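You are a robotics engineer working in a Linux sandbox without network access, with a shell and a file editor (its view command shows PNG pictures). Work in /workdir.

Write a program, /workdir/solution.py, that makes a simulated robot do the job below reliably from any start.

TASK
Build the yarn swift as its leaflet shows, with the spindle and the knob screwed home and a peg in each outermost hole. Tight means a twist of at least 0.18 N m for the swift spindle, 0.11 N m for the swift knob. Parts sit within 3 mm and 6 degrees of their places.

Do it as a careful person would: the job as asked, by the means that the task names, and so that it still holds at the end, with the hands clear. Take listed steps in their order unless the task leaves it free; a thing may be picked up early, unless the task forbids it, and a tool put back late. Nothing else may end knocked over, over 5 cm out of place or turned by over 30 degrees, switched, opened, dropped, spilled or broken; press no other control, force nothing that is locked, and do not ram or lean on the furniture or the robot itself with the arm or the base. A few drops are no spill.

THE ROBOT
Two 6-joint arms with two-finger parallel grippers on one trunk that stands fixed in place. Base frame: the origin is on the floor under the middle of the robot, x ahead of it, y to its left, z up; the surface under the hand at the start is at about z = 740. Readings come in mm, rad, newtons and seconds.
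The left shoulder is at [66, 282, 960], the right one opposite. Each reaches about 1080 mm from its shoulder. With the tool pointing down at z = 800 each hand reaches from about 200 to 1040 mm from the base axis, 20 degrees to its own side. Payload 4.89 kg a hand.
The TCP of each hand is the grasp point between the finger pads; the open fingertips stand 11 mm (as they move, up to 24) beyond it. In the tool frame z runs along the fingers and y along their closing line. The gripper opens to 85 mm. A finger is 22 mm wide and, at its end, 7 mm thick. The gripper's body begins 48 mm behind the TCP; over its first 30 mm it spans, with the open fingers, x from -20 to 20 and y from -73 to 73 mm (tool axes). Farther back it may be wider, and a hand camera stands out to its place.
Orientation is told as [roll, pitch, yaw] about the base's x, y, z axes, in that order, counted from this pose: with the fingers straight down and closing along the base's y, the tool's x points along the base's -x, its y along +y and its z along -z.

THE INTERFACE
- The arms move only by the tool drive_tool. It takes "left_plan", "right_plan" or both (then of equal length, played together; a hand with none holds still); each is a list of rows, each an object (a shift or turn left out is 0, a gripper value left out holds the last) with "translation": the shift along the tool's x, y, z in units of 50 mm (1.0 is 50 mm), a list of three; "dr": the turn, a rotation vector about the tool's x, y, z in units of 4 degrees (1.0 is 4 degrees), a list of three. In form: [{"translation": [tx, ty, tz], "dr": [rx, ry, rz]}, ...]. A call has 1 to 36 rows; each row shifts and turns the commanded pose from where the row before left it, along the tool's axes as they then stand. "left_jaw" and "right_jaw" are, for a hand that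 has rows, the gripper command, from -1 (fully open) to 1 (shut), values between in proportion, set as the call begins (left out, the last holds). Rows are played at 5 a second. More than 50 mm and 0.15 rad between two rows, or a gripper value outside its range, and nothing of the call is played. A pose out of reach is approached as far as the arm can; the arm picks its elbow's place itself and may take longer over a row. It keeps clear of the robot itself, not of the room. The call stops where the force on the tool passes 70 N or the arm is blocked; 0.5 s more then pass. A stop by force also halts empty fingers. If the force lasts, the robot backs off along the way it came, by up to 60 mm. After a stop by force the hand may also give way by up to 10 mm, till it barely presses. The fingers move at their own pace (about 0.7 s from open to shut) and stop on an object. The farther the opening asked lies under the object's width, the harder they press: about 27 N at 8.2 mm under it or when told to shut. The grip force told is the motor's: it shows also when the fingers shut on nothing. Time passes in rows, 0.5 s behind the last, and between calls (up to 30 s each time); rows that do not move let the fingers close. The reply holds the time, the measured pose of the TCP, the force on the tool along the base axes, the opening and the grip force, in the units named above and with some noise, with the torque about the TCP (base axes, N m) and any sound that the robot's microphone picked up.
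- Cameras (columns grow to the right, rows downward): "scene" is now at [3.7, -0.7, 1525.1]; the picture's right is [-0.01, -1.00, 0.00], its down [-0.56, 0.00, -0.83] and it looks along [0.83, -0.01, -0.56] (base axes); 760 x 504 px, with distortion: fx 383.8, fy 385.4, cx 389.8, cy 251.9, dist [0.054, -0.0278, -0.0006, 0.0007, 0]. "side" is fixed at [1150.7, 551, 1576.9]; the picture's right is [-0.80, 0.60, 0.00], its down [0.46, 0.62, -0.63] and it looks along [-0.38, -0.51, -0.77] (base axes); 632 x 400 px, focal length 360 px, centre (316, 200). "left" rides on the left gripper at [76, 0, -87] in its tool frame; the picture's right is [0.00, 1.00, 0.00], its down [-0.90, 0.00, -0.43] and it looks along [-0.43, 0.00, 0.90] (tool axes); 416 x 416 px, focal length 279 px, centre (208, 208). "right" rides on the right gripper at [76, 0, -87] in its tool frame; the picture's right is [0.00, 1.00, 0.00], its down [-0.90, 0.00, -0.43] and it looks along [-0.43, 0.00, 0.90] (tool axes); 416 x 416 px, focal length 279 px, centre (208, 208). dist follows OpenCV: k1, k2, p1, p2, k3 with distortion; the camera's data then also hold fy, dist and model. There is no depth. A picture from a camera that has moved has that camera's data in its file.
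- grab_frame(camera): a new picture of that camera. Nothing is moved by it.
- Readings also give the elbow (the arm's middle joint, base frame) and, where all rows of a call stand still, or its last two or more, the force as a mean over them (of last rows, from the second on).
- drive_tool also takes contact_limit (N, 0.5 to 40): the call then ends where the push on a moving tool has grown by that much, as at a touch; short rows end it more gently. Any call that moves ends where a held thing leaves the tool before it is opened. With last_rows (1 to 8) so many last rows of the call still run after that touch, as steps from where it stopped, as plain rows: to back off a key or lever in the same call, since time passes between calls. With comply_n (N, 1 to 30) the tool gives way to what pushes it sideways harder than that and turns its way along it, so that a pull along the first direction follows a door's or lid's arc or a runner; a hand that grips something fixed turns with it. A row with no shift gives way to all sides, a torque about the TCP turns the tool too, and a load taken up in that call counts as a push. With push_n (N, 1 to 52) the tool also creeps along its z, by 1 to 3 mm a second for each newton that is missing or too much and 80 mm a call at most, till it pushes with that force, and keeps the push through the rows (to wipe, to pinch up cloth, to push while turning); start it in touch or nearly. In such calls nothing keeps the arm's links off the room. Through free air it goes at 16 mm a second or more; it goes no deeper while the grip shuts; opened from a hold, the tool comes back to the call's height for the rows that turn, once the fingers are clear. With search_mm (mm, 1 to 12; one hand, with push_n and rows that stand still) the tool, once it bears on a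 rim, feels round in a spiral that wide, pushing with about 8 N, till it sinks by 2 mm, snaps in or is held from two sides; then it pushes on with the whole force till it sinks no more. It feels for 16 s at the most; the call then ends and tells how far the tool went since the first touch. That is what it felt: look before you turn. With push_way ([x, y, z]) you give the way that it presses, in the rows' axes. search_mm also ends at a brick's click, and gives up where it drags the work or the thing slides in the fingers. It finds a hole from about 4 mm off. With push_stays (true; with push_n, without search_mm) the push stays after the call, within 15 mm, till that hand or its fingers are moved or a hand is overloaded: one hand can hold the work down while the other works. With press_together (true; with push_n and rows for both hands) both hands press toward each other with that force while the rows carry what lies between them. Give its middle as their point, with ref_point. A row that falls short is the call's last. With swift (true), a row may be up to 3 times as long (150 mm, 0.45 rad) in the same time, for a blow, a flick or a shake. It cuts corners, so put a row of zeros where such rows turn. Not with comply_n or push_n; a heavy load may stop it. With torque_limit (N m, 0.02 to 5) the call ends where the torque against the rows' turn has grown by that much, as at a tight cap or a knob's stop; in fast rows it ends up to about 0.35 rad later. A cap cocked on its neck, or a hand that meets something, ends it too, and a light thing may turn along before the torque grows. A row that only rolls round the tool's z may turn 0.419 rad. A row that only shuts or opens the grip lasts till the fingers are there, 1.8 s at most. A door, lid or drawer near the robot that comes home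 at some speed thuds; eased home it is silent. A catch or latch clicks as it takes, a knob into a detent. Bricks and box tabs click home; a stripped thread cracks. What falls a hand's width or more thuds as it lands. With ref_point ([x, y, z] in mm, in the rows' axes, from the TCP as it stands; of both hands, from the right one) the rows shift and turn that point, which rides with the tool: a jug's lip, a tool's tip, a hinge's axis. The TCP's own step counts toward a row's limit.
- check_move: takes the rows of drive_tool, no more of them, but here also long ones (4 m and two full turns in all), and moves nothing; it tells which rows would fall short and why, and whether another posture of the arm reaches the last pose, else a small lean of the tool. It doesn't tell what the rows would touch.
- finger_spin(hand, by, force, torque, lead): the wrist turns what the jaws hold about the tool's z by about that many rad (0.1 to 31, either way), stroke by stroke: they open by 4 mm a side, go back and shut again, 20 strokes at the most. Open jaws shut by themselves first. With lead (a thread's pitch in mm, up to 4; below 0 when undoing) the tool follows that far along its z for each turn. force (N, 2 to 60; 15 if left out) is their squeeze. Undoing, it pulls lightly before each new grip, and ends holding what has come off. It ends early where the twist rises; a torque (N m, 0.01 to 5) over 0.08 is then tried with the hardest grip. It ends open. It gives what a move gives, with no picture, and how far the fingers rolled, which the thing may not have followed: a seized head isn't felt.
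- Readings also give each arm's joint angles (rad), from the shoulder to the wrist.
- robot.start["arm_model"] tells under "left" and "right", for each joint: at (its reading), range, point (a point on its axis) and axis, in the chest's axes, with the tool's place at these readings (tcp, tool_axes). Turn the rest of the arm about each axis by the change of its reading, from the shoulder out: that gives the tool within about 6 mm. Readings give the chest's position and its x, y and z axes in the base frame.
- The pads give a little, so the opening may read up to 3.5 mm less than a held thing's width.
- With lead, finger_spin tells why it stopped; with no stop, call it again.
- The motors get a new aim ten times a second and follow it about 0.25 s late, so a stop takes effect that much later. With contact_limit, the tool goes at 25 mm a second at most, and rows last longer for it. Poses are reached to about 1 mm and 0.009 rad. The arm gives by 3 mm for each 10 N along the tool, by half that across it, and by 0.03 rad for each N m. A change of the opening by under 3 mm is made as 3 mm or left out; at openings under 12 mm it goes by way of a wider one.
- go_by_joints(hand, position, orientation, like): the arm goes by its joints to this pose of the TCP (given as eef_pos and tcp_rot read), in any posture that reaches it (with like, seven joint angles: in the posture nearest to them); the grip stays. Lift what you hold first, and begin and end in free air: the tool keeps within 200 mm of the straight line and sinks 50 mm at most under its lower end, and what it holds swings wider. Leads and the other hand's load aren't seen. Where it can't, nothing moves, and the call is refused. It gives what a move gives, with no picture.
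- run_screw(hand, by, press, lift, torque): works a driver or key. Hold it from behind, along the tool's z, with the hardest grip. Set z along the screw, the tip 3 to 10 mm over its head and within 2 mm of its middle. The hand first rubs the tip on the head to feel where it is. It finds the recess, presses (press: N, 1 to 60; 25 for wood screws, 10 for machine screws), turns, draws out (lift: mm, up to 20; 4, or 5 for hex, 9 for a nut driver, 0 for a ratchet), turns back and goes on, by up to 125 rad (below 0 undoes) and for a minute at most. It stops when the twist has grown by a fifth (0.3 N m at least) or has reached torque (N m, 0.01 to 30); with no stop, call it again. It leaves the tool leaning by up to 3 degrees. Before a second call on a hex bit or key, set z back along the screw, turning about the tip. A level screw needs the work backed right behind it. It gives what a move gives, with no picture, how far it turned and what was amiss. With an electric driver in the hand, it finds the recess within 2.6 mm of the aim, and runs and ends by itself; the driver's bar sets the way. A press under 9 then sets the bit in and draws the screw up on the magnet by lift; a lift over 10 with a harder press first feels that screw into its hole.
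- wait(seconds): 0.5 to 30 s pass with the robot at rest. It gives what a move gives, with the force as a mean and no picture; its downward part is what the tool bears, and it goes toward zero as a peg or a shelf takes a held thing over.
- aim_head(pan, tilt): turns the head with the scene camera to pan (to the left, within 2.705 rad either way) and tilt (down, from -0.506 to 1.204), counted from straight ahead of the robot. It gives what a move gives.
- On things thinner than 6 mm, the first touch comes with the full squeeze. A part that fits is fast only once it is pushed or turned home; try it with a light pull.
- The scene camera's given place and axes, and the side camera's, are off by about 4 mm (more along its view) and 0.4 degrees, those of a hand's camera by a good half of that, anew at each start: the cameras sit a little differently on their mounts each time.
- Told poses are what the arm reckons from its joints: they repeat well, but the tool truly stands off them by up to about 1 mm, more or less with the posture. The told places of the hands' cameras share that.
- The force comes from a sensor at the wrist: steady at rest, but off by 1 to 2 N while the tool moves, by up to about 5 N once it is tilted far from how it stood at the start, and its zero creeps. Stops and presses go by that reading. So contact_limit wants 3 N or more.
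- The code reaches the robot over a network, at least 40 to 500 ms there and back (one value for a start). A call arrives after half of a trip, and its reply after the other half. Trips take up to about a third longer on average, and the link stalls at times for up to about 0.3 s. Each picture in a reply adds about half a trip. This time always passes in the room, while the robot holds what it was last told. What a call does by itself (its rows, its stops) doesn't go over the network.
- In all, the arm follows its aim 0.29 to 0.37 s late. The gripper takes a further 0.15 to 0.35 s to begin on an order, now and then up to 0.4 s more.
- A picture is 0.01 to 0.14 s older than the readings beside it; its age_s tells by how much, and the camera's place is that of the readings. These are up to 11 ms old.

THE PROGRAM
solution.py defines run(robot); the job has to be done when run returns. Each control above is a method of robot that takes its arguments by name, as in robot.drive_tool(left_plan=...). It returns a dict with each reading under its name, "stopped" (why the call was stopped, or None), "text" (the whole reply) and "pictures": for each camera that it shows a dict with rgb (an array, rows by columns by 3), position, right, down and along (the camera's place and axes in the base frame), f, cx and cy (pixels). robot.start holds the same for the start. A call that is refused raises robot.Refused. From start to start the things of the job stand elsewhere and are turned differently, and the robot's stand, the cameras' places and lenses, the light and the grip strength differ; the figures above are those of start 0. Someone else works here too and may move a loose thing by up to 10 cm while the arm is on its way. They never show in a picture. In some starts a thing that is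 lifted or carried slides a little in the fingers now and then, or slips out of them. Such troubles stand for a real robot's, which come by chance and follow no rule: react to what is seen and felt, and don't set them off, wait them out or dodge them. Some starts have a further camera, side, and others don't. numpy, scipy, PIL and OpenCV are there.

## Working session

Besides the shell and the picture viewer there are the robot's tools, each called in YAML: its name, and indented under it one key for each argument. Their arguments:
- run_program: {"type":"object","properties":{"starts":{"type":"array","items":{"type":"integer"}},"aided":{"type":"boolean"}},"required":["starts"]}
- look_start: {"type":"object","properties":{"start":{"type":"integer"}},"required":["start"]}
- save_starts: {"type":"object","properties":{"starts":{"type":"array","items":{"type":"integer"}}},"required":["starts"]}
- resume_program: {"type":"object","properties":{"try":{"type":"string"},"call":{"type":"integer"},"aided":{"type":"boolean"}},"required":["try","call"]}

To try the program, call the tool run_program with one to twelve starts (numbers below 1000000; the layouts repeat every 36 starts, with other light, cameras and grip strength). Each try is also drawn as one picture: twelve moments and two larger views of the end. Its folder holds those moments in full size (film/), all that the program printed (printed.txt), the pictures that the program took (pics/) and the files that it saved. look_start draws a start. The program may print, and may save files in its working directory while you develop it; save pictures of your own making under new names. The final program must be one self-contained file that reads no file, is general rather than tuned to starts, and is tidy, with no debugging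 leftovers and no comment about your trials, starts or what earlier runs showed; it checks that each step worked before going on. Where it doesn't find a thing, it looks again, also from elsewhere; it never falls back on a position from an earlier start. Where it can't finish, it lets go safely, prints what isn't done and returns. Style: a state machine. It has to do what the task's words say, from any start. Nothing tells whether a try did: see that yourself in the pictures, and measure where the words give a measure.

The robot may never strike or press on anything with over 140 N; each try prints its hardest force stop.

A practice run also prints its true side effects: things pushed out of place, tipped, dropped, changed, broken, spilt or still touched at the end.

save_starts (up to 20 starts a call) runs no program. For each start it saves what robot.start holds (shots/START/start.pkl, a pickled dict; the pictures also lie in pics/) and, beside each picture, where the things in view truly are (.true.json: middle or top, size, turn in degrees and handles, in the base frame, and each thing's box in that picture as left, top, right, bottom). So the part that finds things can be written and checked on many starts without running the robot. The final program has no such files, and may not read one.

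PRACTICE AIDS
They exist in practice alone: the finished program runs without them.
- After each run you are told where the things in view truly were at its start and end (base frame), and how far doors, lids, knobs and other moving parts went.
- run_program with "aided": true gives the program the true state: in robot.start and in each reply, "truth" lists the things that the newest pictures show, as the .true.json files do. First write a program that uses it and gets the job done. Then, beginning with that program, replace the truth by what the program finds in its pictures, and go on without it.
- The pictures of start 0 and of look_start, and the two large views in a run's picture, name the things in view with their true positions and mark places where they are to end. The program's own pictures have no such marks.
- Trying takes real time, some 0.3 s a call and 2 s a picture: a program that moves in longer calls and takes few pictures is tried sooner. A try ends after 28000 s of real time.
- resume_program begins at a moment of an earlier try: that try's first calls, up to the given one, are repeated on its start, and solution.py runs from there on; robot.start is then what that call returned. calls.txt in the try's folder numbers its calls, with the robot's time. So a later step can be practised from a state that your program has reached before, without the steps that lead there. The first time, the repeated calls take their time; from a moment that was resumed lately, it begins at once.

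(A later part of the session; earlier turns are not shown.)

```bash
cd /workdir && ls && wc -l src/*.py && cat src/a_geometry.py src/b_parts.py src/c_arm.py
```

```text
dev
pics
runs
shots
solution.py
src
start0
view
   156 src/a_geometry.py
   102 src/b_parts.py
   191 src/c_arm.py
   288 src/d_pictures.py
   235 src/e_finding.py
   414 src/f_planning.py
   453 src/g_skills.py
   408 src/h_job.py
  2247 total
"""Builds the yarn swift of the leaflet with two arms.

The program keeps a model of where every part lies, fits that model to the hand
cameras' pictures, and plans each grip against it. A state machine (class Job)
goes through the leaflet's steps and checks each one before it goes on.
Lengths are in mm, angles in rad, poses are 4 x 4 matrices in the base frame.
"""
import itertools
from collections import Counter
from dataclasses import dataclass
from enum import Enum

import cv2
import numpy as np
from scipy.spatial.transform import Rotation

# --------------------------------------------------------------------------
# Geometry
# --------------------------------------------------------------------------

AHEAD, LEFT, UP = np.eye(3)
DEG = np.pi / 180


def first(items):
    return items[0]


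def norm(v):
    return np.linalg.norm(v, axis=-1)


def unit(v):
    v = np.asarray(v, float)
    return v / np.maximum(norm(v), 1e-9)[..., None]


def heading(angle):
    return np.array([np.cos(angle), np.sin(angle), 0.0])


def bearing(v):
    return np.arctan2(v[1], v[0])


def wrap(angle, period=2 * np.pi):
    return (angle + period / 2) % period - period / 2


def angle_between(a, b):
    return np.arccos(np.clip(np.sum(unit(a) * unit(b), -1), -1, 1))


def turn(vector):
    return cv2.Rodrigues(np.asarray(vector, float))[0]


def turn_vector(rotation):
    return Rotation.from_matrix(rotation).as_rotvec()


def swing(a, b):
    """The least turn that takes direction a to direction b."""
    axis = np.cross(a, b)
    if norm(axis) < 1e-9:
        axis = np.cross(a, [0.6, 0.48, 0.64])
    return turn(unit(axis) * angle_between(a, b))


def axes(z, x):
    """The rotation with this z axis, and its x axis as near to x as can be."""
    z = unit(z)
    x = unit(x - z * np.dot(x, z))
    return np.stack([x, np.cross(z, x), z], 1)


def pose(position=(0, 0, 0), rotation=np.eye(3)):
    matrix = np.eye(4)
    matrix[:3, :3], matrix[:3, 3] = rotation, position
    return matrix


FLIP = pose(rotation=turn(AHEAD * np.pi))


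def inverse(matrix):
    return pose(-matrix[:3, :3].T @ matrix[:3, 3], matrix[:3, :3].T)


def moved(matrix, shift):
    result = np.array(matrix, float)
    result[..., :3, 3] += shift
    return result


def backed(tool, distance):
    return moved(tool, -distance * tool[..., :3, 2])


def turned(matrix, rotation, about=None):
    about = matrix[:3, 3] if about is None else about
    return pose(about + rotation @ (matrix[:3, 3] - about), rotation @ matrix[:3, :3])


def carry(matrices, points):
    """Points (k, 3) taken along by one pose or by a stack of poses."""
    return points @ np.swapaxes(matrices[..., :3, :3], -1, -2) + matrices[..., None, :3, 3]


def grid(*values):
    return np.array(list(itertools.product(*values)), float)


def line(a, b, spacing):
    a, b = np.asarray(a, float), np.asarray(b, float)
    return np.linspace(a, b, int(np.ceil(norm(b - a) / spacing)) + 1)


def ring(radius, height, count=24):
    angles = np.arange(count) * 2 * np.pi / count
    return np.stack([radius * np.cos(angles), radius * np.sin(angles), np.full(count, height)], 1)


class Box:
    def __init__(self, low, high):
        self.low, self.high = np.array(low, float), np.array(high, float)
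        self.corners = grid(*zip(low, high))

    def distance(self, points):
        excess = np.maximum(self.low - points, points - self.high)
        return norm(np.maximum(excess, 0)) + np.minimum(excess.max(-1), 0)

    def surface(self):
        edges = [(a, b) for a, b in itertools.combinations(self.corners, 2) if np.sum(a != b) == 1]
        return np.unique(np.vstack([line(a, b, 14) for a, b in edges]), axis=0)


class Round:
    """A convex body turned about z, given as (height, diameter) pairs."""

    def __init__(self, *profile):
        self.profile = np.array(profile, float)
        self.corners = np.vstack([ring(d / 2, z) for z, d in profile])

    def distance(self, points):
        heights, diameters = self.profile.T
        z = points[..., 2]
        radial = norm(points[..., :2]) - np.interp(z, heights, diameters) / 2
        axial = np.maximum(heights[0] - z, z - heights[-1])
        return np.hypot(np.maximum(radial, 0), np.maximum(axial, 0)) + np.minimum(np.maximum(radial, axial), 0)

    def surface(self):
        heights, diameters = self.profile.T
        levels = np.union1d(heights, np.arange(heights[0], heights[-1], 12))
        widths = np.interp(levels, heights, diameters)
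        return np.vstack([ring(d / 2, z, 12 if d > 16 else 6) for z, d in zip(levels, widths)])
# --------------------------------------------------------------------------
# The parts
# --------------------------------------------------------------------------

TABLE_TOP = 740.0
BOARD_SIZE = np.array([360.0, 760.0, 9.0])
BOARD_TOP = TABLE_TOP + BOARD_SIZE[2]
PEG_RADIUS = 155.0
HOLDER_FLOOR = 8.0  # how high the pegs stand in their holder


class Shape:
    """Convex bodies with their colours, and rims as (middle, outward z, diameter; below 0 for no hole).

    A bar lies along x with its notch towards +z; a round part has its upper end towards +z.
    """

    def __init__(self, bodies, rims=(), size=None, band=None):
        self.bodies, self.rims, self.size, self.band = bodies, rims, size, band
        self.is_bar = size is not None
        self.colour = bodies[0][1]
        self.surface = np.vstack([body.surface() for body, _ in bodies])
        self.radius = norm(self.surface).max()
        self.middle = UP * (np.mean(band[:2]) if band else 0)

    def distance(self, points):
        return np.min([body.distance(points) for body, _ in self.bodies], axis=0)

    def marks(self, eye):
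        """What an eye sees within the outline: (kind, points, directions along the edge).

        An "inner" edge has to show; at a "blank", where the other face has one, none may.
        """
        marks = [("inner" if diameter > 0 else "blank", np.add(middle, ring(abs(diameter) / 2, 0, 10)),
                  np.cross(ring(1, 0, 10), UP) * side)
                 for middle, side, diameter in self.rims if side * unit(eye - middle)[2] > 0.5]
        if self.is_bar and abs(unit(eye)[2]) > 0.5:
            _, width, height = self.size
            points = grid((-width / 2 - 0.3, width / 2 + 0.3), np.linspace(-0.35, 0.35, 10) * width,
                          [np.sign(eye[2]) * height / 2])
            marks.append(("inner" if eye[2] > 0 else "blank", points, -np.sign(points[:, :1]) * LEFT))
        return [(kind, *(np.vstack([mark[i] for mark in marks if mark[0] == kind]) for i in (1, 2)))
                for kind in sorted({mark[0] for mark in marks})]


def bar(length, width, height, colour, bore, other_holes=(), insert=None):
    l, w, h, notch = length / 2, width / 2, height / 2, width / 2 + 0.3
    bodies = [Box((-notch, -w, -h), (notch, w, 0)), Box((-l, -w, -h), (-notch, w, h)), Box((notch, -w, -h), (l, w, h))]
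    rims = [((0, 0, 0), 1, insert or bore), ((0, 0, -h), -1, bore)]
    rims += [((x, 0, side * h), side, 9.6) for x in other_holes for side in (1, -1)]
    return Shape([(body, colour) for body in bodies], rims, size=np.array([length, width, height], float))


SWIFT_FOOT = bar(240, 40, 18, "red", 6.4, insert=12.4)
CROSS_FOOT = bar(240, 40, 18, "red", 6.4)
ARM = bar(340, 30, 16, "pale", 8.6, (-PEG_RADIUS, -125, -95, 95, 125, PEG_RADIUS))
# band: the stretch of a round part that is gripped, as (from, to, diameter)
WASHER = Shape([(Round((-4, 34.8), (-3.4, 36), (3.4, 36), (4, 34.8)), "white")],
               [((0, 0, 4), 1, 8.8), ((0, 0, -4), -1, 8.8)], band=(-3.5, 3.5, 36))
KNOB = Shape([(Round((-7.3, 21.3), (-3, 31.4), (7.8, 31.4), (13.3, 21.5)), "yellow"),
              (Round((-11, 21.3), (-4, 21.3)), "yellow")],
             [((0, 0, -11), -1, 8.0), ((0, 0, 13.3), 1, -8.0)], band=(-3, 7.8, 31.4))
SPINDLE = Shape([(Round((-29.4, 24.5), (-26.4, 29.5), (-2, 29.5), (0.3, 26.5)), "red"),
                 (Round((-44, 4.4), (-43, 5.3), (-29, 5.3)), "steel"),
                 (Round((0, 7.7), (43.5, 7.7), (45, 6)), "steel")], band=(-27, -2, 29.5))
PEG = Shape([(Round((-35.5, 13.4), (25.5, 13.4), (33, 10.7)), "brown"),
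             (Round((33, 10.7), (42, 15.3), (48, 14.3), (49.5, 8)), "brown"),
             (Round((-49.5, 7.6), (-48.5, 8.8), (-35, 8.8)), "brown")], band=(-33, 24, 13.7))
HOLDER = Shape([(Box((-125, -24, -11), (125, 24, 11)), "green")], [((-100, 0, 11), 1, 6.6)])
BOARD = Shape([(Box(-BOARD_SIZE / 2, BOARD_SIZE / 2), "green")])
# The room that the leaflet, which leans back behind the board, may take up.
LEAFLET = Shape([(Box((x, -290, 0), (460, 290, top)), "white")
                 for x, top in ((215, 40), (235, 90), (260, 150), (290, 210), (320, 280))])


class Part:
    def __init__(self, name, shape, at=None):
        self.name, self.shape, self.pose = name, shape, at

    @property
    def position(self):
        return self.pose[:3, 3]

    @property
    def axis(self):
        return self.pose[:3, 2]

    def distance(self, points):
        return self.shape.distance((points - self.position) @ self.pose[:3, :3])


def clearance(points, radii, parts, limit=60.0):
    """The least room between spheres (..., k, 3) and the table or these parts, up to limit."""
    radii = np.broadcast_to(radii, points.shape[:-1])
    room = np.minimum(points[..., 2] - TABLE_TOP - radii, limit)
    for part in parts:
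        corners = carry(part.pose, part.shape.surface)
        reach = (radii + limit)[..., None]
        near = np.all((points > corners.min(0) - reach) & (points < corners.max(0) + reach), -1)
        if near.any():
            room[near] = np.minimum(room[near], part.distance(points[near]) - radii[near])
    return room.min(-1)
# --------------------------------------------------------------------------
# The arms: reach, bulk and motion
# --------------------------------------------------------------------------

TOOL_DOWN = np.diag([-1.0, 1.0, -1.0])
CAMERA_MOUNT = pose((76, 0, -87), axes([-0.43, 0, 0.903], LEFT))
UPPER_ARM, FOREARM, WRIST_OFFSET, WRIST_LINK, TOOL_LENGTH = 425.0, 392.0, 134.0, 100.0, 242.0
MAX_STRETCH, MAX_ROLL = 808.0, 168 * DEG
WIDEST = 85.0


class Setback(Exception):
    """Something did not go as planned; part is what may no longer be where it was thought to be."""

    def __init__(self, message, part=None):
        super().__init__(message)
        self.part = part


def fingertip(gap):
    """How far the fingertips stand beyond the TCP."""
    return float(np.interp(gap, [0, 15, 30, 45, 60, 85], [24.6, 24.8, 24.2, 22.4, 19.3, 11.5]))


def gripper_spheres(gap):
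    """The gripper with its camera as spheres (x, y, z, radius) in the tool frame."""
    tip, inner = fingertip(gap), gap / 2
    finger = [(x, inner + y, tip - back, 0) for x in (-11, -5.5, 0, 5.5, 11)
              for y, back in ((0, 0), (0, 9), (0, 18), (0, 27), (0, 37), (7, 0), (8, 7), (13, 14), (14, 22), (14, 30))]
    knuckle, elbow = (inner + 10, tip - 44), (inner + 24, tip - 50)
    joint = (55 + 0.1 * gap, -68 - 0.28 * gap)
    for a, b in ((knuckle, elbow), (elbow, joint), (knuckle, (14, -78)), (joint, (30, -95))):
        finger += [(x, y, z, 8) for y, z in line(a, b, 13) for x in (-10, 10)]
    finger = np.array(finger, float)
    palm = [(x, y, z, 10) for x in (-10, 10) for y, z in ((0, -58), (-14, -60), (14, -60), (-30, -74), (30, -74))]
    body = [(x, y, z, 20) for x, y, z in np.vstack([ring(21, -98, 8), ring(21, -122, 8)])]
    body += [(0, 0, z, 43) for z in (-150, -185, -220)]
    fittings = [(83, 0, -100, 20), (58, 0, -112, 10)] + [(-46, y, z, 16) for y in (-9, 9) for z in (-92, -108)]
    return np.vstack([finger, finger * [1, -1, 1, 1], palm, body, fittings])


class Posture:
    """How an arm stands for each of a stack of tool poses."""

    def __init__(self, side, tools):
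        self.tools = tools = np.asarray(tools)
        self.side, self.shoulder = side, np.array([60.0, 420.0 * side, 960.0])
        along = tools[..., :3, 2]
        self.wrist = tools[..., :3, 3] - TOOL_LENGTH * along - self.shoulder
        pan = (np.arctan2(self.wrist[..., 1], self.wrist[..., 0])
               + side * np.arcsin(np.minimum(WRIST_OFFSET / norm(self.wrist[..., :2]), 1)))
        self.out = np.stack([np.cos(pan), np.sin(pan), 0 * pan], -1)
        self.across = np.cross(UP, self.out)
        self.link = unit(np.cross(along, self.across))
        self.end = self.wrist - WRIST_LINK * self.link + side * WRIST_OFFSET * self.across
        self.stretch = norm(self.end)
        x = tools[..., :3, 0]
        self.roll = np.arctan2(np.sum(np.cross(self.link, x) * along, -1), -np.sum(self.link * x, -1))
        self.reachable = ((self.stretch < MAX_STRETCH) & (self.stretch > 260) & (np.abs(self.roll) < MAX_ROLL)
                          & (np.abs(np.sum(along * self.across, -1)) < 0.88) & (along[..., 2] < -0.3))

    def strain(self):
        """A cost that grows as the tool leans and as the arm nears its limits."""
        lean = angle_between(self.tools[..., :3, 2], -UP)
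        cost = lean / (45 * DEG) + 0.5 * (self.roll / MAX_ROLL) ** 4 + (np.maximum(self.stretch - 700, 0) / 110) ** 2
        return np.where(self.reachable, cost, np.inf)

    def spheres(self):
        """The arm's links as spheres: middles (..., k, 3) and radii (k)."""
        span = np.minimum(self.stretch, UPPER_ARM + FOREARM - 1)[..., None]
        foot = (UPPER_ARM ** 2 + span ** 2 - FOREARM ** 2) / (2 * span)
        way = unit(self.end)
        elbow = foot * way + np.sqrt(np.maximum(UPPER_ARM ** 2 - foot ** 2, 0)) * np.cross(way, self.across)
        inward = -self.side * WRIST_OFFSET * self.across
        chain = [(0.5 * elbow + inward, elbow + inward, 5), (elbow, self.end, 9),
                 (self.end, self.end + 1.15 * inward, 4), (self.end + inward, self.wrist, 3),
                 (self.wrist, self.wrist - 15 * self.tools[..., :3, 2], 2)]
        middles = [a + (b - a) * share for a, b, count in chain for share in np.linspace(0, 1, count)]
        return np.stack(middles, -2) + self.shoulder, np.array([62.0] * 6 + [48.0] * 7 + [62.0] * 2 + [48.0] * 8)


def with_roll(side, position, along, roll):
    """The tool pose at this position and direction with the wrist rolled this far."""
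    link = Posture(side, pose(position, axes(along, -AHEAD))).link
    return pose(position, axes(along, turn(-unit(along) * roll) @ -link))


def sweep(side, start, end, step=40.0, step_angle=0.12):
    """Tool poses along the straight way from start to end, within the wrist's range."""
    rolls = Posture(side, [start, end]).roll
    tilt = turn_vector(swing(start[:3, 2], end[:3, 2]))
    count = int(np.ceil(max(norm(end[:3, 3] - start[:3, 3]) / step,
                            (abs(rolls[1] - rolls[0]) + norm(tilt)) / step_angle, 1)))
    shares = np.arange(1, count + 1) / count
    if norm(turn_vector(start[:3, :3].T @ end[:3, :3])) < 0.2 and abs(rolls[1] - rolls[0]) < 2:
        whole = turn_vector(end[:3, :3] @ start[:3, :3].T)
        return [moved(turned(start, turn(whole * s)), s * (end[:3, 3] - start[:3, 3])) for s in shares]
    return [with_roll(side, start[:3, 3] + s * (end[:3, 3] - start[:3, 3]), turn(tilt * s) @ start[:3, 2],
                      rolls[0] + s * (rolls[1] - rolls[0])) for s in shares]


class Hand:
    """One arm: its readings, its commanded pose and what it holds."""

    def __init__(self, robot, name, side):
        self.robot, self.name, self.side = robot, name, side
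        self.camera = Camera()
        # The part between the fingers, its pose in the tool frame, the gap when it was taken, and where it lay.
        self.held, self.grip, self.width, self.origin = None, None, 0.0, None
        # Its pose there when it was taken or last slid, and the level axes of the taking in the tool frame.
        self.taken, self.level = None, None
        self.read(robot.start)
        self.aim = self.tool

    def read(self, reply):
        name = self.name
        rotation = Rotation.from_euler("xyz", reply[name + "_tcp_rot"]).as_matrix() @ TOOL_DOWN
        self.tool = pose(reply[name + "_eef_pos"], rotation)
        self.gap = reply[name + "_finger_gap"]
        if self.held:
            self.held.pose = self.tool @ self.grip

    def spheres(self, tools=None, gap=None):
        """Gripper and links as spheres, at the present pose or at a stack of poses."""
        tools = self.tool if tools is None else np.asarray(tools)
        gripper = gripper_spheres(self.gap if gap is None else gap)
        links, radii = Posture(self.side, tools).spheres()
        return np.concatenate([carry(tools, gripper[:, :3]), links], -2), np.append(gripper[:, 3], radii)

    def follow(self, tools, gap=None, **options):
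        """Drives through these tool poses; tells whether the contact_limit or torque_limit ended it."""
        rows, last = [], self.aim
        for tool in tools:
            step = inverse(last) @ tool
            spin = turn_vector(step[:3, :3])
            count = int(np.ceil(max(norm(step[:3, 3]) / 48, norm(spin) / 0.145, 1)))
            rows += [{"translation": (turn(-spin * i / count) @ step[:3, 3] / count / 50).tolist(),
                      "dr": (spin / count / (4 * DEG)).tolist()} for i in range(count)]
            last = tool
        if gap is not None:
            options[self.name + "_jaw"] = float(np.clip(1 - 2 * gap / WIDEST, -1, 1))
        for start in range(0, len(rows), 36):
            reply = self.robot.drive_tool(**{self.name + "_plan": rows[start:start + 36]}, **options)
            if reply["stopped"]:
                break
        self.read(reply)
        self.track(self.tool if reply["stopped"] or "push_n" in options else last)
        stop = reply["stopped"] or ""
        if self.held and ("left the tool" in stop or self.gap < self.width - 4):
            part, self.held = self.held, None
            raise Setback(f"the {part.name} slipped out of the fingers", part)
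        if stop and "asked" not in stop and "search_mm" not in options:
            raise Setback(f"the {self.name} arm was stopped: {stop}")
        return bool(stop)

    def track(self, aim):
        """Keeps the commanded pose, which is never told, within the arm's precision of the measured one."""
        offset = np.clip(aim[:3, 3] - self.tool[:3, 3], -0.7, 0.7)
        twist = np.clip(turn_vector(aim[:3, :3] @ self.tool[:3, :3].T), -0.006, 0.006)
        self.aim = moved(turned(self.tool, turn(twist)), offset)

    def drive(self, *waypoints, step=40.0, **options):
        """Goes straight from waypoint to waypoint, by step mm a row, with a rest at each."""
        tools, last = [], self.aim
        for waypoint in waypoints:
            tools += sweep(self.side, last, waypoint, step, min(0.14, step / 280 + 0.01)) + [waypoint]
            last = waypoint
        return self.follow(tools, **options)

    def press_down(self, force, rows=1, **options):
        self.follow([self.aim] * rows, push_n=force, push_way=(-self.tool[2, :3]).tolist(), **options)

    def set_gap(self, gap):
        self.follow([self.aim], gap=gap)

    def take(self, part, grip):
        self.held, self.grip, self.taken, self.width = part, grip, grip, self.gap
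        self.level = axes(self.tool[2, :3], np.cross(LEFT, self.tool[2, :3]))
        part.pose = self.tool @ grip

    def let_go(self, gap):
        self.held = None
        self.set_gap(gap)

    def spin(self, by, lead, torque):
        """Turns what is between the fingers; tells whether the twist reached the torque."""
        self.held = None
        reply = self.robot.finger_spin(hand=self.name, by=by, lead=lead, torque=torque)
        self.read(reply)
        self.track(self.tool)
        return "torque asked" in (reply["stopped"] or "")
```

```bash
cd /workdir && cat src/d_pictures.py
```

```text
# --------------------------------------------------------------------------
# Pictures, and fitting the parts' models to them
# --------------------------------------------------------------------------

# Each colour is a streak from one (ln R/G, ln B/G) to another, counted from the board's
# green, with a width and a range of brightness as a multiple of the board's.
COLOURS = {
    "green": ((-0.08, 0.02), (0.02, -0.08), 0.07, (0.0, 9.0)),
    "white": ((0.13, 0.07), (0.24, -0.03), 0.07, (0.7, 9.0)),
    "steel": ((0.16, 0.06), (0.24, 0.00), 0.07, (0.0, 9.0)),
    "pale": ((0.29, -0.16), (0.43, -0.50), 0.075, (0.0, 9.0)),
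    "brown": ((0.44, -0.15), (0.60, -0.52), 0.075, (0.0, 1.15)),
    "red": ((0.64, -0.20), (0.84, -0.55), 0.12, (0.0, 9.0)),
    "yellow": ((0.34, -0.80), (0.50, -1.90), 0.16, (0.0, 9.0)),
}
# How far a fit may expect a part to be off: three shifts, then three turns.
FREE = (15, 15, 15, 0.4, 0.4, 0.4)
RESTING = (15, 15, 0.005, 1e-5, 1e-5, 0.4)
FIXED = (0.01, 0.01, 0.01, 1e-4, 1e-4, 1e-4)


def sample(image, pixels):
    """The image's values at (rows, columns, 2) sub-pixel places."""
    return cv2.remap(image, pixels.astype(np.float32), None, cv2.INTER_LINEAR, borderMode=cv2.BORDER_REPLICATE)


class Camera:
    """What is known about a camera beyond its told data."""

    def __init__(self):
        self.correction = np.eye(4)  # its true pose in the frame of its told pose
        self.green, self.brightness = np.array([-0.15, -0.1]), 110.0  # how it sees the board


class View:
    """One picture. Parts held by the hand that took it are remembered as they then were."""

    def __init__(self, picture, camera, board, hand=None):
        self.camera, self.hand = camera, hand
        self.told = pose(picture["position"], np.stack([picture[k] for k in ("right", "down", "along")], 1))
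        self.focal = np.array([picture["f"], picture.get("fy", picture["f"])])
        self.centre = np.array([picture["cx"], picture["cy"]]) - 0.5
        self.rgb = np.asarray(picture["rgb"], np.float32)
        if picture.get("dist") is not None:
            matrix = np.array([[self.focal[0], 0, self.centre[0]], [0, self.focal[1], self.centre[1]], [0, 0, 1]])
            self.rgb = cv2.undistort(self.rgb, matrix, np.array(picture["dist"], float))
        self.clear = np.zeros(self.rgb.shape[:2], np.uint8)
        self.clear[3:-3, 3:-3] = 1
        self.held = Part("held", hand.held.shape, hand.held.pose) if hand and hand.held else None
        if hand:
            self.mask_gripper(hand.tool, hand.gap)
        smooth = cv2.GaussianBlur(self.rgb, (0, 0), 0.7) + 4
        self.chroma = np.log(smooth[..., ::2] / smooth[..., 1:2])
        self.brightness = smooth.mean(-1)
        self.balance(board)
        self.maps = {}

    @property
    def pose(self):
        return self.told @ self.camera.correction

    def project(self, points):
        at = self.pose
        local = (points - at[:3, 3]) @ at[:3, :3]
        return local[..., :2] / np.maximum(local[..., 2:], 1) * self.focal + self.centre, local[..., 2]

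    def shows(self, points):
        pixels, depth = self.project(points)
        limit = np.array(self.clear.shape[::-1]) - 1
        columns, rows = np.moveaxis(np.clip(np.round(pixels), 0, limit).astype(int), -1, 0)
        return (self.clear[rows, columns] > 0) & (depth > 10)

    def mask_gripper(self, tool, gap):
        spheres = gripper_spheres(gap)
        pixels, depth = self.project(carry(tool, spheres[:, :3]))
        covered = np.zeros_like(self.clear)
        for side in (1, -1):
            finger = (spheres[:, 3] == 0) & (side * spheres[:, 1] >= 0)
            cv2.fillConvexPoly(covered, cv2.convexHull(np.round(pixels[finger]).astype(np.int32)), 1)
        for pixel, distance, radius in zip(pixels, depth, spheres[:, 3]):
            if radius and distance > 2 * radius:
                cv2.circle(covered, tuple(int(c) for c in pixel), int(radius * self.focal[0] / distance), 1, -1)
        self.clear[cv2.dilate(covered, np.ones((9, 9), np.uint8)) > 0] = 0

    def balance(self, board):
        """Takes the colour cast and the exposure from the bare part of the board."""
        points = carry(board.pose, grid(range(-170, 171, 10), range(-370, 371, 10), [BOARD_SIZE[2] / 2]))
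        pixels = self.project(points[self.shows(points)])[0][None]
        if pixels.size > 200:
            chroma, brightness = sample(self.chroma, pixels)[0], sample(self.brightness, pixels)[0]
            bare = (chroma[:, 0] < min(np.percentile(chroma[:, 0], 20) + 0.05, 0)) & (brightness > 35)
            if bare.sum() > 50:
                self.camera.green, self.camera.brightness = np.median(chroma[bare], 0), np.median(brightness[bare])
        self.chroma -= self.camera.green
        self.brightness /= self.camera.brightness

    def likeness(self, colour):
        """How much each pixel looks like this colour, from 0 to 1."""
        if colour not in self.maps:
            start, end, width, (darkest, brightest) = COLOURS[colour]
            offset, streak = self.chroma - np.float32(start), np.subtract(end, start, dtype=np.float32)
            share = np.clip(offset @ streak / (streak @ streak), 0, 1)
            distance = np.sum((offset - share[..., None] * streak) ** 2, -1) / width ** 2
            lit = np.clip(1 + 4 * np.minimum(self.brightness - darkest, brightest - self.brightness), 0, 1)
            self.maps[colour] = (lit / (1 + distance ** 2)).astype(np.float32)
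        return self.maps[colour]

    def unhidden(self, points, parts):
        """Which points are in the picture with none of these parts in front of them."""
        seen = self.shows(points)
        if parts and seen.any():
            steps = np.cumsum(np.linspace(2, 8, 24))
            rays = points[seen, None] + steps[:, None] * unit(self.pose[:3, 3] - points[seen])[:, None]
            seen[seen] = clearance(rays, np.minimum(0.2 * steps - 0.6, 1.5), parts, 1.0) > 0
        return seen


@dataclass
class Edge:
    """Points along one kind of edge of a part, with their outward normals in a picture.

    slack is the width in pixels of a thin side face, either rim of which may be what shows.
    telling marks the few points that tell a right fit from a nearly right one, such as a bar's ends.
    """
    colour: str
    kind: str
    points: np.ndarray
    normals: np.ndarray
    slack: np.ndarray
    telling: np.ndarray

    def keep(self, chosen):
        self.points, self.normals = self.points[chosen], self.normals[chosen]
        self.slack, self.telling = self.slack[chosen], self.telling[chosen]


def corners_in_front(view, part, body):
    """The body's corners in the part's frame; what reaches behind the camera is cut off."""
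    depth = view.project(carry(part.pose, body.corners))[1] - 30
    front, back = np.flatnonzero(depth > 0), np.flatnonzero(depth <= 0)
    cuts = [body.corners[i] + (body.corners[j] - body.corners[i]) * depth[i] / (depth[i] - depth[j])
            for i in front for j in back]
    return np.vstack([body.corners[front], *cuts])


def outline(view, part):
    """The edges of the part as this view sees them."""
    shape, edges, hulls = part.shape, [], []
    eye = carry(inverse(part.pose), view.pose[None, :3, 3])[0]
    for body, colour in shape.bodies:
        corners = corners_in_front(view, part, body)
        if not len(corners):
            continue
        pixels, depth = view.project(carry(part.pose, corners))
        order = cv2.convexHull(pixels.astype(np.float32), returnPoints=False)[:, 0]
        order = np.append(order, order[0])
        sides = np.diff(pixels[order], axis=0)
        normals = unit(sides[:, ::-1] * [1, -1])
        hulls.append((normals, np.sum(normals * pixels[order[:-1]], -1)))
        lengths = np.append(0, np.cumsum(norm(sides)))
        places = np.arange(1.5, lengths[-1], np.clip(lengths[-1] / 150, 4, 7))
        side = np.searchsorted(lengths, places) - 1
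        share = (places - lengths[side]) / np.diff(lengths)[side]
        a, b = order[side], order[side + 1]
        share = share * depth[a] / (share * depth[a] + (1 - share) * depth[b])
        local = corners[a] + share[:, None] * (corners[b] - corners[a])
        points, slack = carry(part.pose, local), np.zeros(len(local))
        if shape.is_bar or shape is WASHER:
            local[:, 2] = np.clip(eye[2], body.corners[:, 2].min(), body.corners[:, 2].max())
            slack = np.sum((view.project(points)[0] - view.project(carry(part.pose, local))[0]) * normals[side], -1)
        at_end = np.abs(local[:, 0]) > (shape.size[0] / 2 - 0.01 if shape.is_bar else np.inf)
        edges.append(Edge(colour, "outer", points, normals[side], np.where(slack < 7, slack, 0), at_end))
    for index, edge in enumerate(edges):
        for normals, offsets in hulls[:index] + hulls[index + 1:]:
            edge.keep(((view.project(edge.points)[0] + edge.normals) @ normals.T - offsets).max(-1) > 0.3)
    for kind, points, along in shape.marks(eye):
        points, along = carry(part.pose, points), along @ part.pose[:3, :3].T
        normals = unit((view.project(points + along)[0] - view.project(points)[0])[:, ::-1] * [1, -1])
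        edges.append(Edge(shape.colour, kind, points, normals, np.zeros(len(points)), np.ones(len(points), bool)))
        edges[-1].keep(view.unhidden(points, [part]))
    return edges


def find_edge(view, edge, reach):
    """Where in the picture each of the edge's points shows, and how plainly (0 to 1)."""
    pixels, normals = view.project(edge.points)[0], edge.normals
    offsets = np.arange(-reach - 3, reach + 4)
    places = pixels[:, None] + offsets[:, None] * normals[:, None]
    along = normals[:, None, ::-1] * [1, -1]
    rgb = sum(sample(view.rgb, places + shift * along) for shift in (-1, 0, 1)) / 3
    like = sum(sample(view.likeness(edge.colour), places + shift * along) for shift in (-1, 1)) / 2
    inside, outside = (like[:, :-6] + like[:, 1:-5]) / 2, (like[:, 5:-1] + like[:, 6:]) / 2
    contrast = norm(rgb[:, 2:-4] - rgb[:, 4:-2]) / (norm(rgb[:, 2:-4] + rgb[:, 4:-2]) + 60)
    contrast = np.minimum(contrast / 0.08, 1)
    if edge.kind == "blank":
        return pixels, np.clip(0.7 - contrast[:, reach - 2:reach + 3].max(1), 0, 1)
    plain = inside * contrast
    if edge.kind == "outer":
        plain = np.maximum(inside - outside, 0.45 * plain) * (0.5 + 0.5 * contrast)
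    rows = np.arange(len(pixels))
    best = np.argmax(plain * np.exp(-0.5 * (offsets[3:-3] / (reach + 0.5)) ** 2), 1)
    window = rgb[rows[:, None], best[:, None] + np.arange(7)]
    slope = np.sum(np.diff(window, axis=1) * unit(window[:, 5] - window[:, 1])[:, None], -1)
    slope = np.maximum(slope - 0.4 * slope[:, 1:5].max(1, keepdims=True), 0) + 1e-6
    offset = offsets[3 + best] + slope @ np.arange(-2.5, 3) / slope.sum(1)
    return pixels + offset[:, None] * normals, plain[rows, best]


class Match:
    """The edge points of some parts that one view sees, and where it shows them."""

    def __init__(self, view, parts, others, reach):
        self.view, edges = view, []
        if view.held and view.hand.held not in parts:
            others = others + [view.held]
        for part in parts:
            own = outline(view, part)
            if own:
                seen = view.unhidden(np.vstack([edge.points for edge in own]),
                                     [other for other in parts + others if other is not part])
                for edge, chosen in zip(own, np.split(seen, np.cumsum([len(edge.points) for edge in own]))):
                    edge.keep(chosen)
                edges += [edge for edge in own if len(edge.points)]
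        self.size = sum(len(edge.points) for edge in edges)
        if edges:
            self.points, self.normals, self.slack, self.telling = (
                np.concatenate([getattr(edge, name) for edge in edges])
                for name in ("points", "normals", "slack", "telling"))
            self.kinds = np.concatenate([[edge.kind] * len(edge.points) for edge in edges])
            self.found, self.plain = map(np.concatenate, zip(*(find_edge(view, edge, reach) for edge in edges)))

    def errors(self):
        errors = np.sum((self.found - self.view.project(self.points)[0]) * self.normals, -1)
        errors = np.where(errors < -self.slack / 2, errors + self.slack, errors)
        return errors * (self.kinds != "blank")

    def equations(self, middle, scale):
        """Normal equations for a shift and turn of the parts about middle, and of the camera.

        Blur and glare may widen or narrow a whole outline a little, which is allowed for.
        """
        at, errors = self.view.pose, self.errors()
        pixels, depth = self.view.project(self.points)
        local = np.column_stack([self.normals * self.view.focal,
                                 np.sum(self.normals * (self.view.centre - pixels), -1)]) / depth[:, None]
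        slopes = local @ at[:3, :3].T
        jacobian = np.column_stack([slopes, np.cross(self.points - middle, slopes), -local,
                                    np.cross(local, (self.points - at[:3, 3]) @ at[:3, :3]), self.kinds == "outer"])
        weights = np.maximum(self.plain - 0.15, 0) / (1 + (errors / scale) ** 2) ** 2
        weights *= 4 * min(1, 40 / self.size) * (self.kinds != "blank") / (1 + np.minimum(self.slack, 2))
        normal, right = jacobian.T @ (weights[:, None] * jacobian), jacobian.T @ (weights * errors)
        widening = normal[:12, 12] / (normal[12, 12] + 0.4 ** -2)
        return normal[:12, :12] - np.outer(widening, normal[12, :12]), right[:12] - widening * right[12]


def fit(parts, views, others=(), leeway=FREE, reaches=(10, 5, 3, 2), calibrate=None, frame=np.eye(3), least=8):
    """Moves the parts, as one body, onto their edges in the views; returns how well they fit (0 to 1).

    The leeway counts along the axes of frame, and edges are sought within each of the reaches
    (pixels) in turn. With calibrate, that camera's mounting is fitted along with the parts.
    A fit that rests on fewer than least edge points counts for nothing.
    """
    parts, others = list(parts), [other for other in others if other not in parts and other.pose is not None]
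    mounting = [2, 2, 5] + [0.005] * 3 if calibrate else [1e-6] * 6
    basis = np.kron(np.eye(4), frame)
    stiffness = basis @ np.diag(np.array([*leeway, *mounting], float) ** -2) @ basis.T
    total = np.zeros(12)
    for reach in reaches:
        matches = [match for match in (Match(view, parts, others, reach) for view in views) if match.size]
        if sum(match.size for match in matches) < least:
            return 0.0
        for scale in (0.9 * reach, 0.6 * reach, 0.4 * reach):
            middle = parts[0].position
            normal, right = map(sum, zip(*(match.equations(middle, scale) for match in matches)))
            step = np.linalg.solve(normal + stiffness, right - stiffness @ total)
            total += step
            change = moved(turned(np.eye(4), turn(step[3:6]), middle), step[:3])
            for part in parts:
                part.pose = change @ part.pose
            for match in matches:
                match.points = carry(change, match.points)
            if calibrate:
                calibrate.correction = calibrate.correction @ pose(step[6:9], turn(step[9:]))
    support = np.concatenate([np.minimum(match.plain / 0.5, 1) / (1 + (match.errors() / 1.5) ** 4)
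                              for match in matches])
    telling = np.concatenate([match.telling for match in matches])
    detail = (support[telling].sum() + 3) / (telling.sum() + 3)
    return float(support[~telling].sum() / ((~telling).sum() + 3) * (0.65 + 0.35 * detail))
```

```bash
cd /workdir && cat src/e_finding.py
```

```text
# --------------------------------------------------------------------------
# Finding things whose place is not known
# --------------------------------------------------------------------------

GOOD_FIT = 0.5


def ground(board, point):
    """The height of the board or the table at this point."""
    local = carry(inverse(board.pose), np.asarray(point, float)[None])[0]
    return BOARD_TOP if np.all(np.abs(local[:2]) < BOARD_SIZE[:2] / 2) else TABLE_TOP


def laid(shape, position, rotation, floor):
    """The pose of a shape that is turned like this and touches the floor."""
    lowest = min((body.corners @ rotation[2]).min() for body, _ in shape.bodies)
    return pose((position[0], position[1], floor - lowest), rotation)


def rested(part, board):
    """The nearest pose in which the part lies or stands squarely on the board, the table or the holder."""
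    rotation, floor = part.pose[:3, :3], ground(board, part.position)
    if part.shape.is_bar:
        upper = max((sign * rotation[:, i] for i in (1, 2) for sign in (1, -1)), key=lambda face: face[2])
    elif abs(part.axis[2]) > 0.7:
        upper, floor = part.axis * np.sign(part.axis[2]), floor + HOLDER_FLOOR * (part.shape is PEG)
    else:
        upper = UP - part.axis * part.axis[2]
    return laid(part.shape, part.position, swing(upper, UP) @ rotation, floor)


def colour_map(views, colour, cells, heights, known):
    """How much the cells (rows, columns, 2) show this colour, but for the known parts that have it."""
    total, count = np.zeros((2, *cells.shape[:2]), np.float32)
    alike = {"brown": ("brown", "red"), "red": ("brown", "red")}.get(colour, (colour,))
    for view in views:
        explained = np.zeros_like(view.clear)
        for part in known + [view.held] * bool(view.held):
            for body, shade in part.shape.bodies:
                pixels, depth = view.project(carry(part.pose, body.corners))
                if shade in alike and depth.min() > 10:
                    cv2.fillConvexPoly(explained, cv2.convexHull(np.round(pixels).astype(np.int32)), 1)
        like = view.likeness(colour) * (cv2.dilate(explained, np.ones((5, 5), np.uint8)) == 0)
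        if colour == "pale":
            like = like - 2 * np.clip(0.7 - view.brightness / cv2.blur(view.brightness, (17, 17)), 0, 1)
        for height in heights:
            points = np.dstack([cells, np.full(cells.shape[:2], height)])
            seen = view.shows(points)
            total += seen * sample(like, view.project(points)[0])
            count += seen
    return total / (count + 0.3)


def stencil(length, width, yaw, cell, holes=()):
    """Weights that answer to a patch of this size with a border of another colour."""
    half = int(np.hypot(length, width) / 2 / cell) + 6
    x, y = np.mgrid[-half:half + 1, -half:half + 1] * cell
    along, across = x * np.cos(yaw) + y * np.sin(yaw), y * np.cos(yaw) - x * np.sin(yaw)
    if length == width:
        excess = np.hypot(along, across) - width / 2
    else:
        excess = np.maximum(np.abs(along) - length / 2, np.abs(across) - width / 2)
    inside, border = excess < 0, (excess > 2 * cell) & (excess < 5.5 * cell)
    weights = inside / inside.sum() - 0.8 * border / border.sum()
    for place in holes:
        hole = np.hypot(along - place, across) < 3.5
        weights += 0.6 / len(holes) * (inside / inside.sum() - hole / hole.sum())
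    return weights.astype(np.float32)


def peaks(image, cells, length, width, yaws, count, holes=()):
    """The places and turns at which such a patch shows best: [(x, y, yaw)]."""
    cell = cells[1, 0, 0] - cells[0, 0, 0]
    answers = np.array([cv2.filter2D(image, -1, stencil(length, width, yaw, cell, holes),
                                     borderType=cv2.BORDER_CONSTANT) for yaw in yaws])
    best, found = answers.max(0), []
    while len(found) < count and best.max() > 0.12:
        index = np.unravel_index(best.argmax(), best.shape)
        yaw = yaws[answers[(slice(None), *index)].argmax()]
        found.append((*cells[index], yaw))
        offset = (cells - cells[index]) @ turn(UP * yaw)[:2, :2]
        best[(np.abs(offset[..., 0]) < 0.3 * length + 8) & (np.abs(offset[..., 1]) < 0.5 * width + 6)] = 0
    return found


def cells_within(low, high, cell):
    return np.stack(np.mgrid[low[0]:high[0]:cell, low[1]:high[1]:cell], -1)


def work_area(board):
    return cells_within(board.position - [280, 560, 0], board.position + [236, 560, 0], 2.0)


def best_views(views, point, count=4):
    """The nearest few of the views that show this point."""
    showing = [view for view in views if view.shows(point)]
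    return sorted(showing, key=lambda view: norm(view.pose[:3, 3] - point))[:count]


def attitudes(shape, yaw):
    """The ways in which a shape may come to rest, as rotations."""
    def around(tilt, count):
        return [turn(UP * (yaw + 2 * np.pi * i / count)) @ turn(LEFT * tilt * DEG) for i in range(count)]

    if shape.is_bar:
        return [turn(UP * yaw) @ turn(AHEAD * roll * DEG) for roll in (0, 180, 25, -25, 155, -155, 90, -90)]
    if shape is WASHER:
        return around(0, 1) + around(25, 3) + around(90, 3)
    if shape is KNOB:
        return around(0, 1) + around(180, 1) + around(90, 8)
    if shape is SPINDLE:
        return around(0, 1) + around(90, 10) + around(45, 6)
    return around(0, 1) + around(90, 2)


def sunk(part, others):
    """How deep the part would lie in the table or in these others; below 0 if it would touch nothing."""
    points = part.shape.surface
    if part.shape in (PEG, SPINDLE) and part.axis[2] > 0.95:
        pin = norm(points[:, :2]) < 4.5
        return max(-clearance(carry(part.pose, points[~pin]), 0.0, others, 12.0),
                   min(-clearance(carry(part.pose, points[pin]), 0.0, others, 12.0), 0))
    return -clearance(carry(part.pose, points), 0.0, others, 12.0)


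def settle(part, views, others, board, score):
    """Lets the part rest squarely if it nearly does or if the pictures allow it; returns its fit."""
    flat = Part(part.name, part.shape, rested(part, board))
    tilt, drop = norm(turn_vector(flat.pose[:3, :3] @ part.pose[:3, :3].T)), abs(flat.position[2] - part.position[2])
    if tilt < 35 * DEG and drop < 7:
        flat_score = fit([flat], views, others, RESTING, (5, 3, 2))
        if flat_score > score - (0.2 if tilt < 6 * DEG and drop < 3.5 else 0.06) and sunk(flat, others + [board]) < 2.5:
            part.pose = flat.pose
            return max(score, flat_score + 0.02)
    return score


def oddness(part, others):
    """How much a fit counts less because the part would hardly rest like this."""
    tilt = angle_between(part.axis, UP) / DEG
    restful = (0, 90) if part.shape in (PEG, SPINDLE) else (0, 90, 180)
    leaning = min(min(abs(tilt - rest) for rest in restful) / 25, 1)
    depth = sunk(part, others)
    return 0.06 * leaning + 0.03 * max(depth - 3, 0) + 0.01 * max(-depth - 4, 0)


def recognise(part, views, others, board, spot, yaw, lift=0.0):
    """Tries each way of lying at a spot and gives the part the best; returns how well it fits."""
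    others = [other for other in others if other is not part and other.pose is not None]
    solid, guesses = others + [board], [part.pose] * (part.pose is not None)
    for rotation in attitudes(part.shape, yaw):
        middle = np.array([*spot[:2], 0]) - rotation @ part.shape.middle
        guesses.append(laid(part.shape, middle, rotation, ground(board, middle) + lift))

    def rough(guess):
        trial = Part(part.name, part.shape, guess)
        return fit([trial], views, others, FREE, (10, 8, 4)) - oddness(trial, solid), trial.pose

    def fine(guess):
        trial = Part(part.name, part.shape, guess)
        score = settle(trial, views, others, board, fit([trial], views, others, FREE, (6, 4, 3, 2)))
        return score - oddness(trial, solid), trial.pose

    finds = [fine(at) for _, at in sorted(map(rough, guesses), key=first, reverse=True)[:4]]
    if part.shape.radius > 30:
        best = max(finds, key=first)[1]
        finds += [fine(moved(best, shift * best[:3, 0 if part.shape.is_bar else 2])) for shift in (-18, -8, 8, 18)]
    score, part.pose = max(finds, key=first)
    if part.shape is WASHER and part.axis[2] < 0:
        part.pose = part.pose @ FLIP
    return score


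def search(part, views, others, board, lift=0.0):
    """Looks for the part all over the board and round it; returns how well the best find fits."""
    shape = part.shape
    others = [other for other in others if other is not part and other.pose is not None]
    cells = work_area(board)
    yaws = np.arange(0, np.pi, 3 * DEG)
    if shape.is_bar:
        holes = sorted({middle[0] for middle, _, _ in shape.rims}) if shape is ARM else ()
        patches = [([shape.size[2]], *shape.size[:2], yaws, holes)]
    elif shape is PEG:
        patches = [([35, 55, 75, 95], 13, 13, [0.0], ()), ([4], 95, 13, yaws[::3], ())]
    else:
        patches = [([min(shape.radius, 30) / 2], shape.band[2], shape.band[2], [0.0], ())]
    finds = [(0.0, None)]
    for heights, length, width, turns, holes in patches:
        heights = np.add(heights, BOARD_TOP + lift)
        image = colour_map(views, shape.colour, cells, heights, others)
        for x, y, yaw in peaks(image, cells, length, width, turns, 4, holes):
            trial = Part(part.name, shape)
            score = recognise(trial, best_views(views, np.array([x, y, heights.mean()])), others, board,
                              (x, y), yaw, lift + HOLDER_FLOOR * (len(heights) > 1))
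            finds.append((score, trial.pose))
            if max(score for score, _ in finds) > 0.75:
                break
    score, at = max(finds, key=first)
    part.pose = at if score > GOOD_FIT else None
    return score


def find_board(board, view):
    cells = cells_within((400, -900), (1300, 900), 5.0)
    image = colour_map([view], "green", cells, [BOARD_TOP], [])
    for x, y, yaw in peaks(image, cells, *BOARD_SIZE[:2], np.arange(-20, 21, 2) * DEG, 1):
        board.pose = laid(BOARD, (x, y), turn(UP * yaw), TABLE_TOP)
        return fit([board], [view], (), RESTING, (10, 6, 3))
    return 0.0


def find_holder(holder, pegs, views, others, board):
    """The holder has the board's colour, so it is looked for under the row of pegs."""
    places = np.array([peg.position for peg in pegs])
    middle = places.mean(0)
    along = np.linalg.svd(places - middle)[2][0]
    trials = []
    for way in (along, -along):
        end = middle + way * ((places - middle) @ way).min()
        trial = Part(holder.name, HOLDER, laid(HOLDER, end + 50 * way, turn(UP * bearing(way)), BOARD_TOP))
        score = fit([trial], best_views(views, middle), others, (1, 1, *RESTING[2:5], 0.01), (3, 2))
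        trials.append((score, trial.pose))
    holder.pose = max(trials, key=first)[1]


def tell_feet_apart(swift_foot, cross_foot, views, others):
    """The feet differ only by the insert in the notch of the swift foot."""
    def insert_shows(at):
        views_of_it = best_views(views, at[:3, 3])
        plain, insert = (fit([Part("foot", shape, at)], views_of_it, others, FIXED, (2,))
                         for shape in (CROSS_FOOT, SWIFT_FOOT))
        return (at[2, 2] > 0.5) * (1 + insert - plain)

    if insert_shows(cross_foot.pose) > insert_shows(swift_foot.pose):
        swift_foot.pose, cross_foot.pose = cross_foot.pose, swift_foot.pose
```

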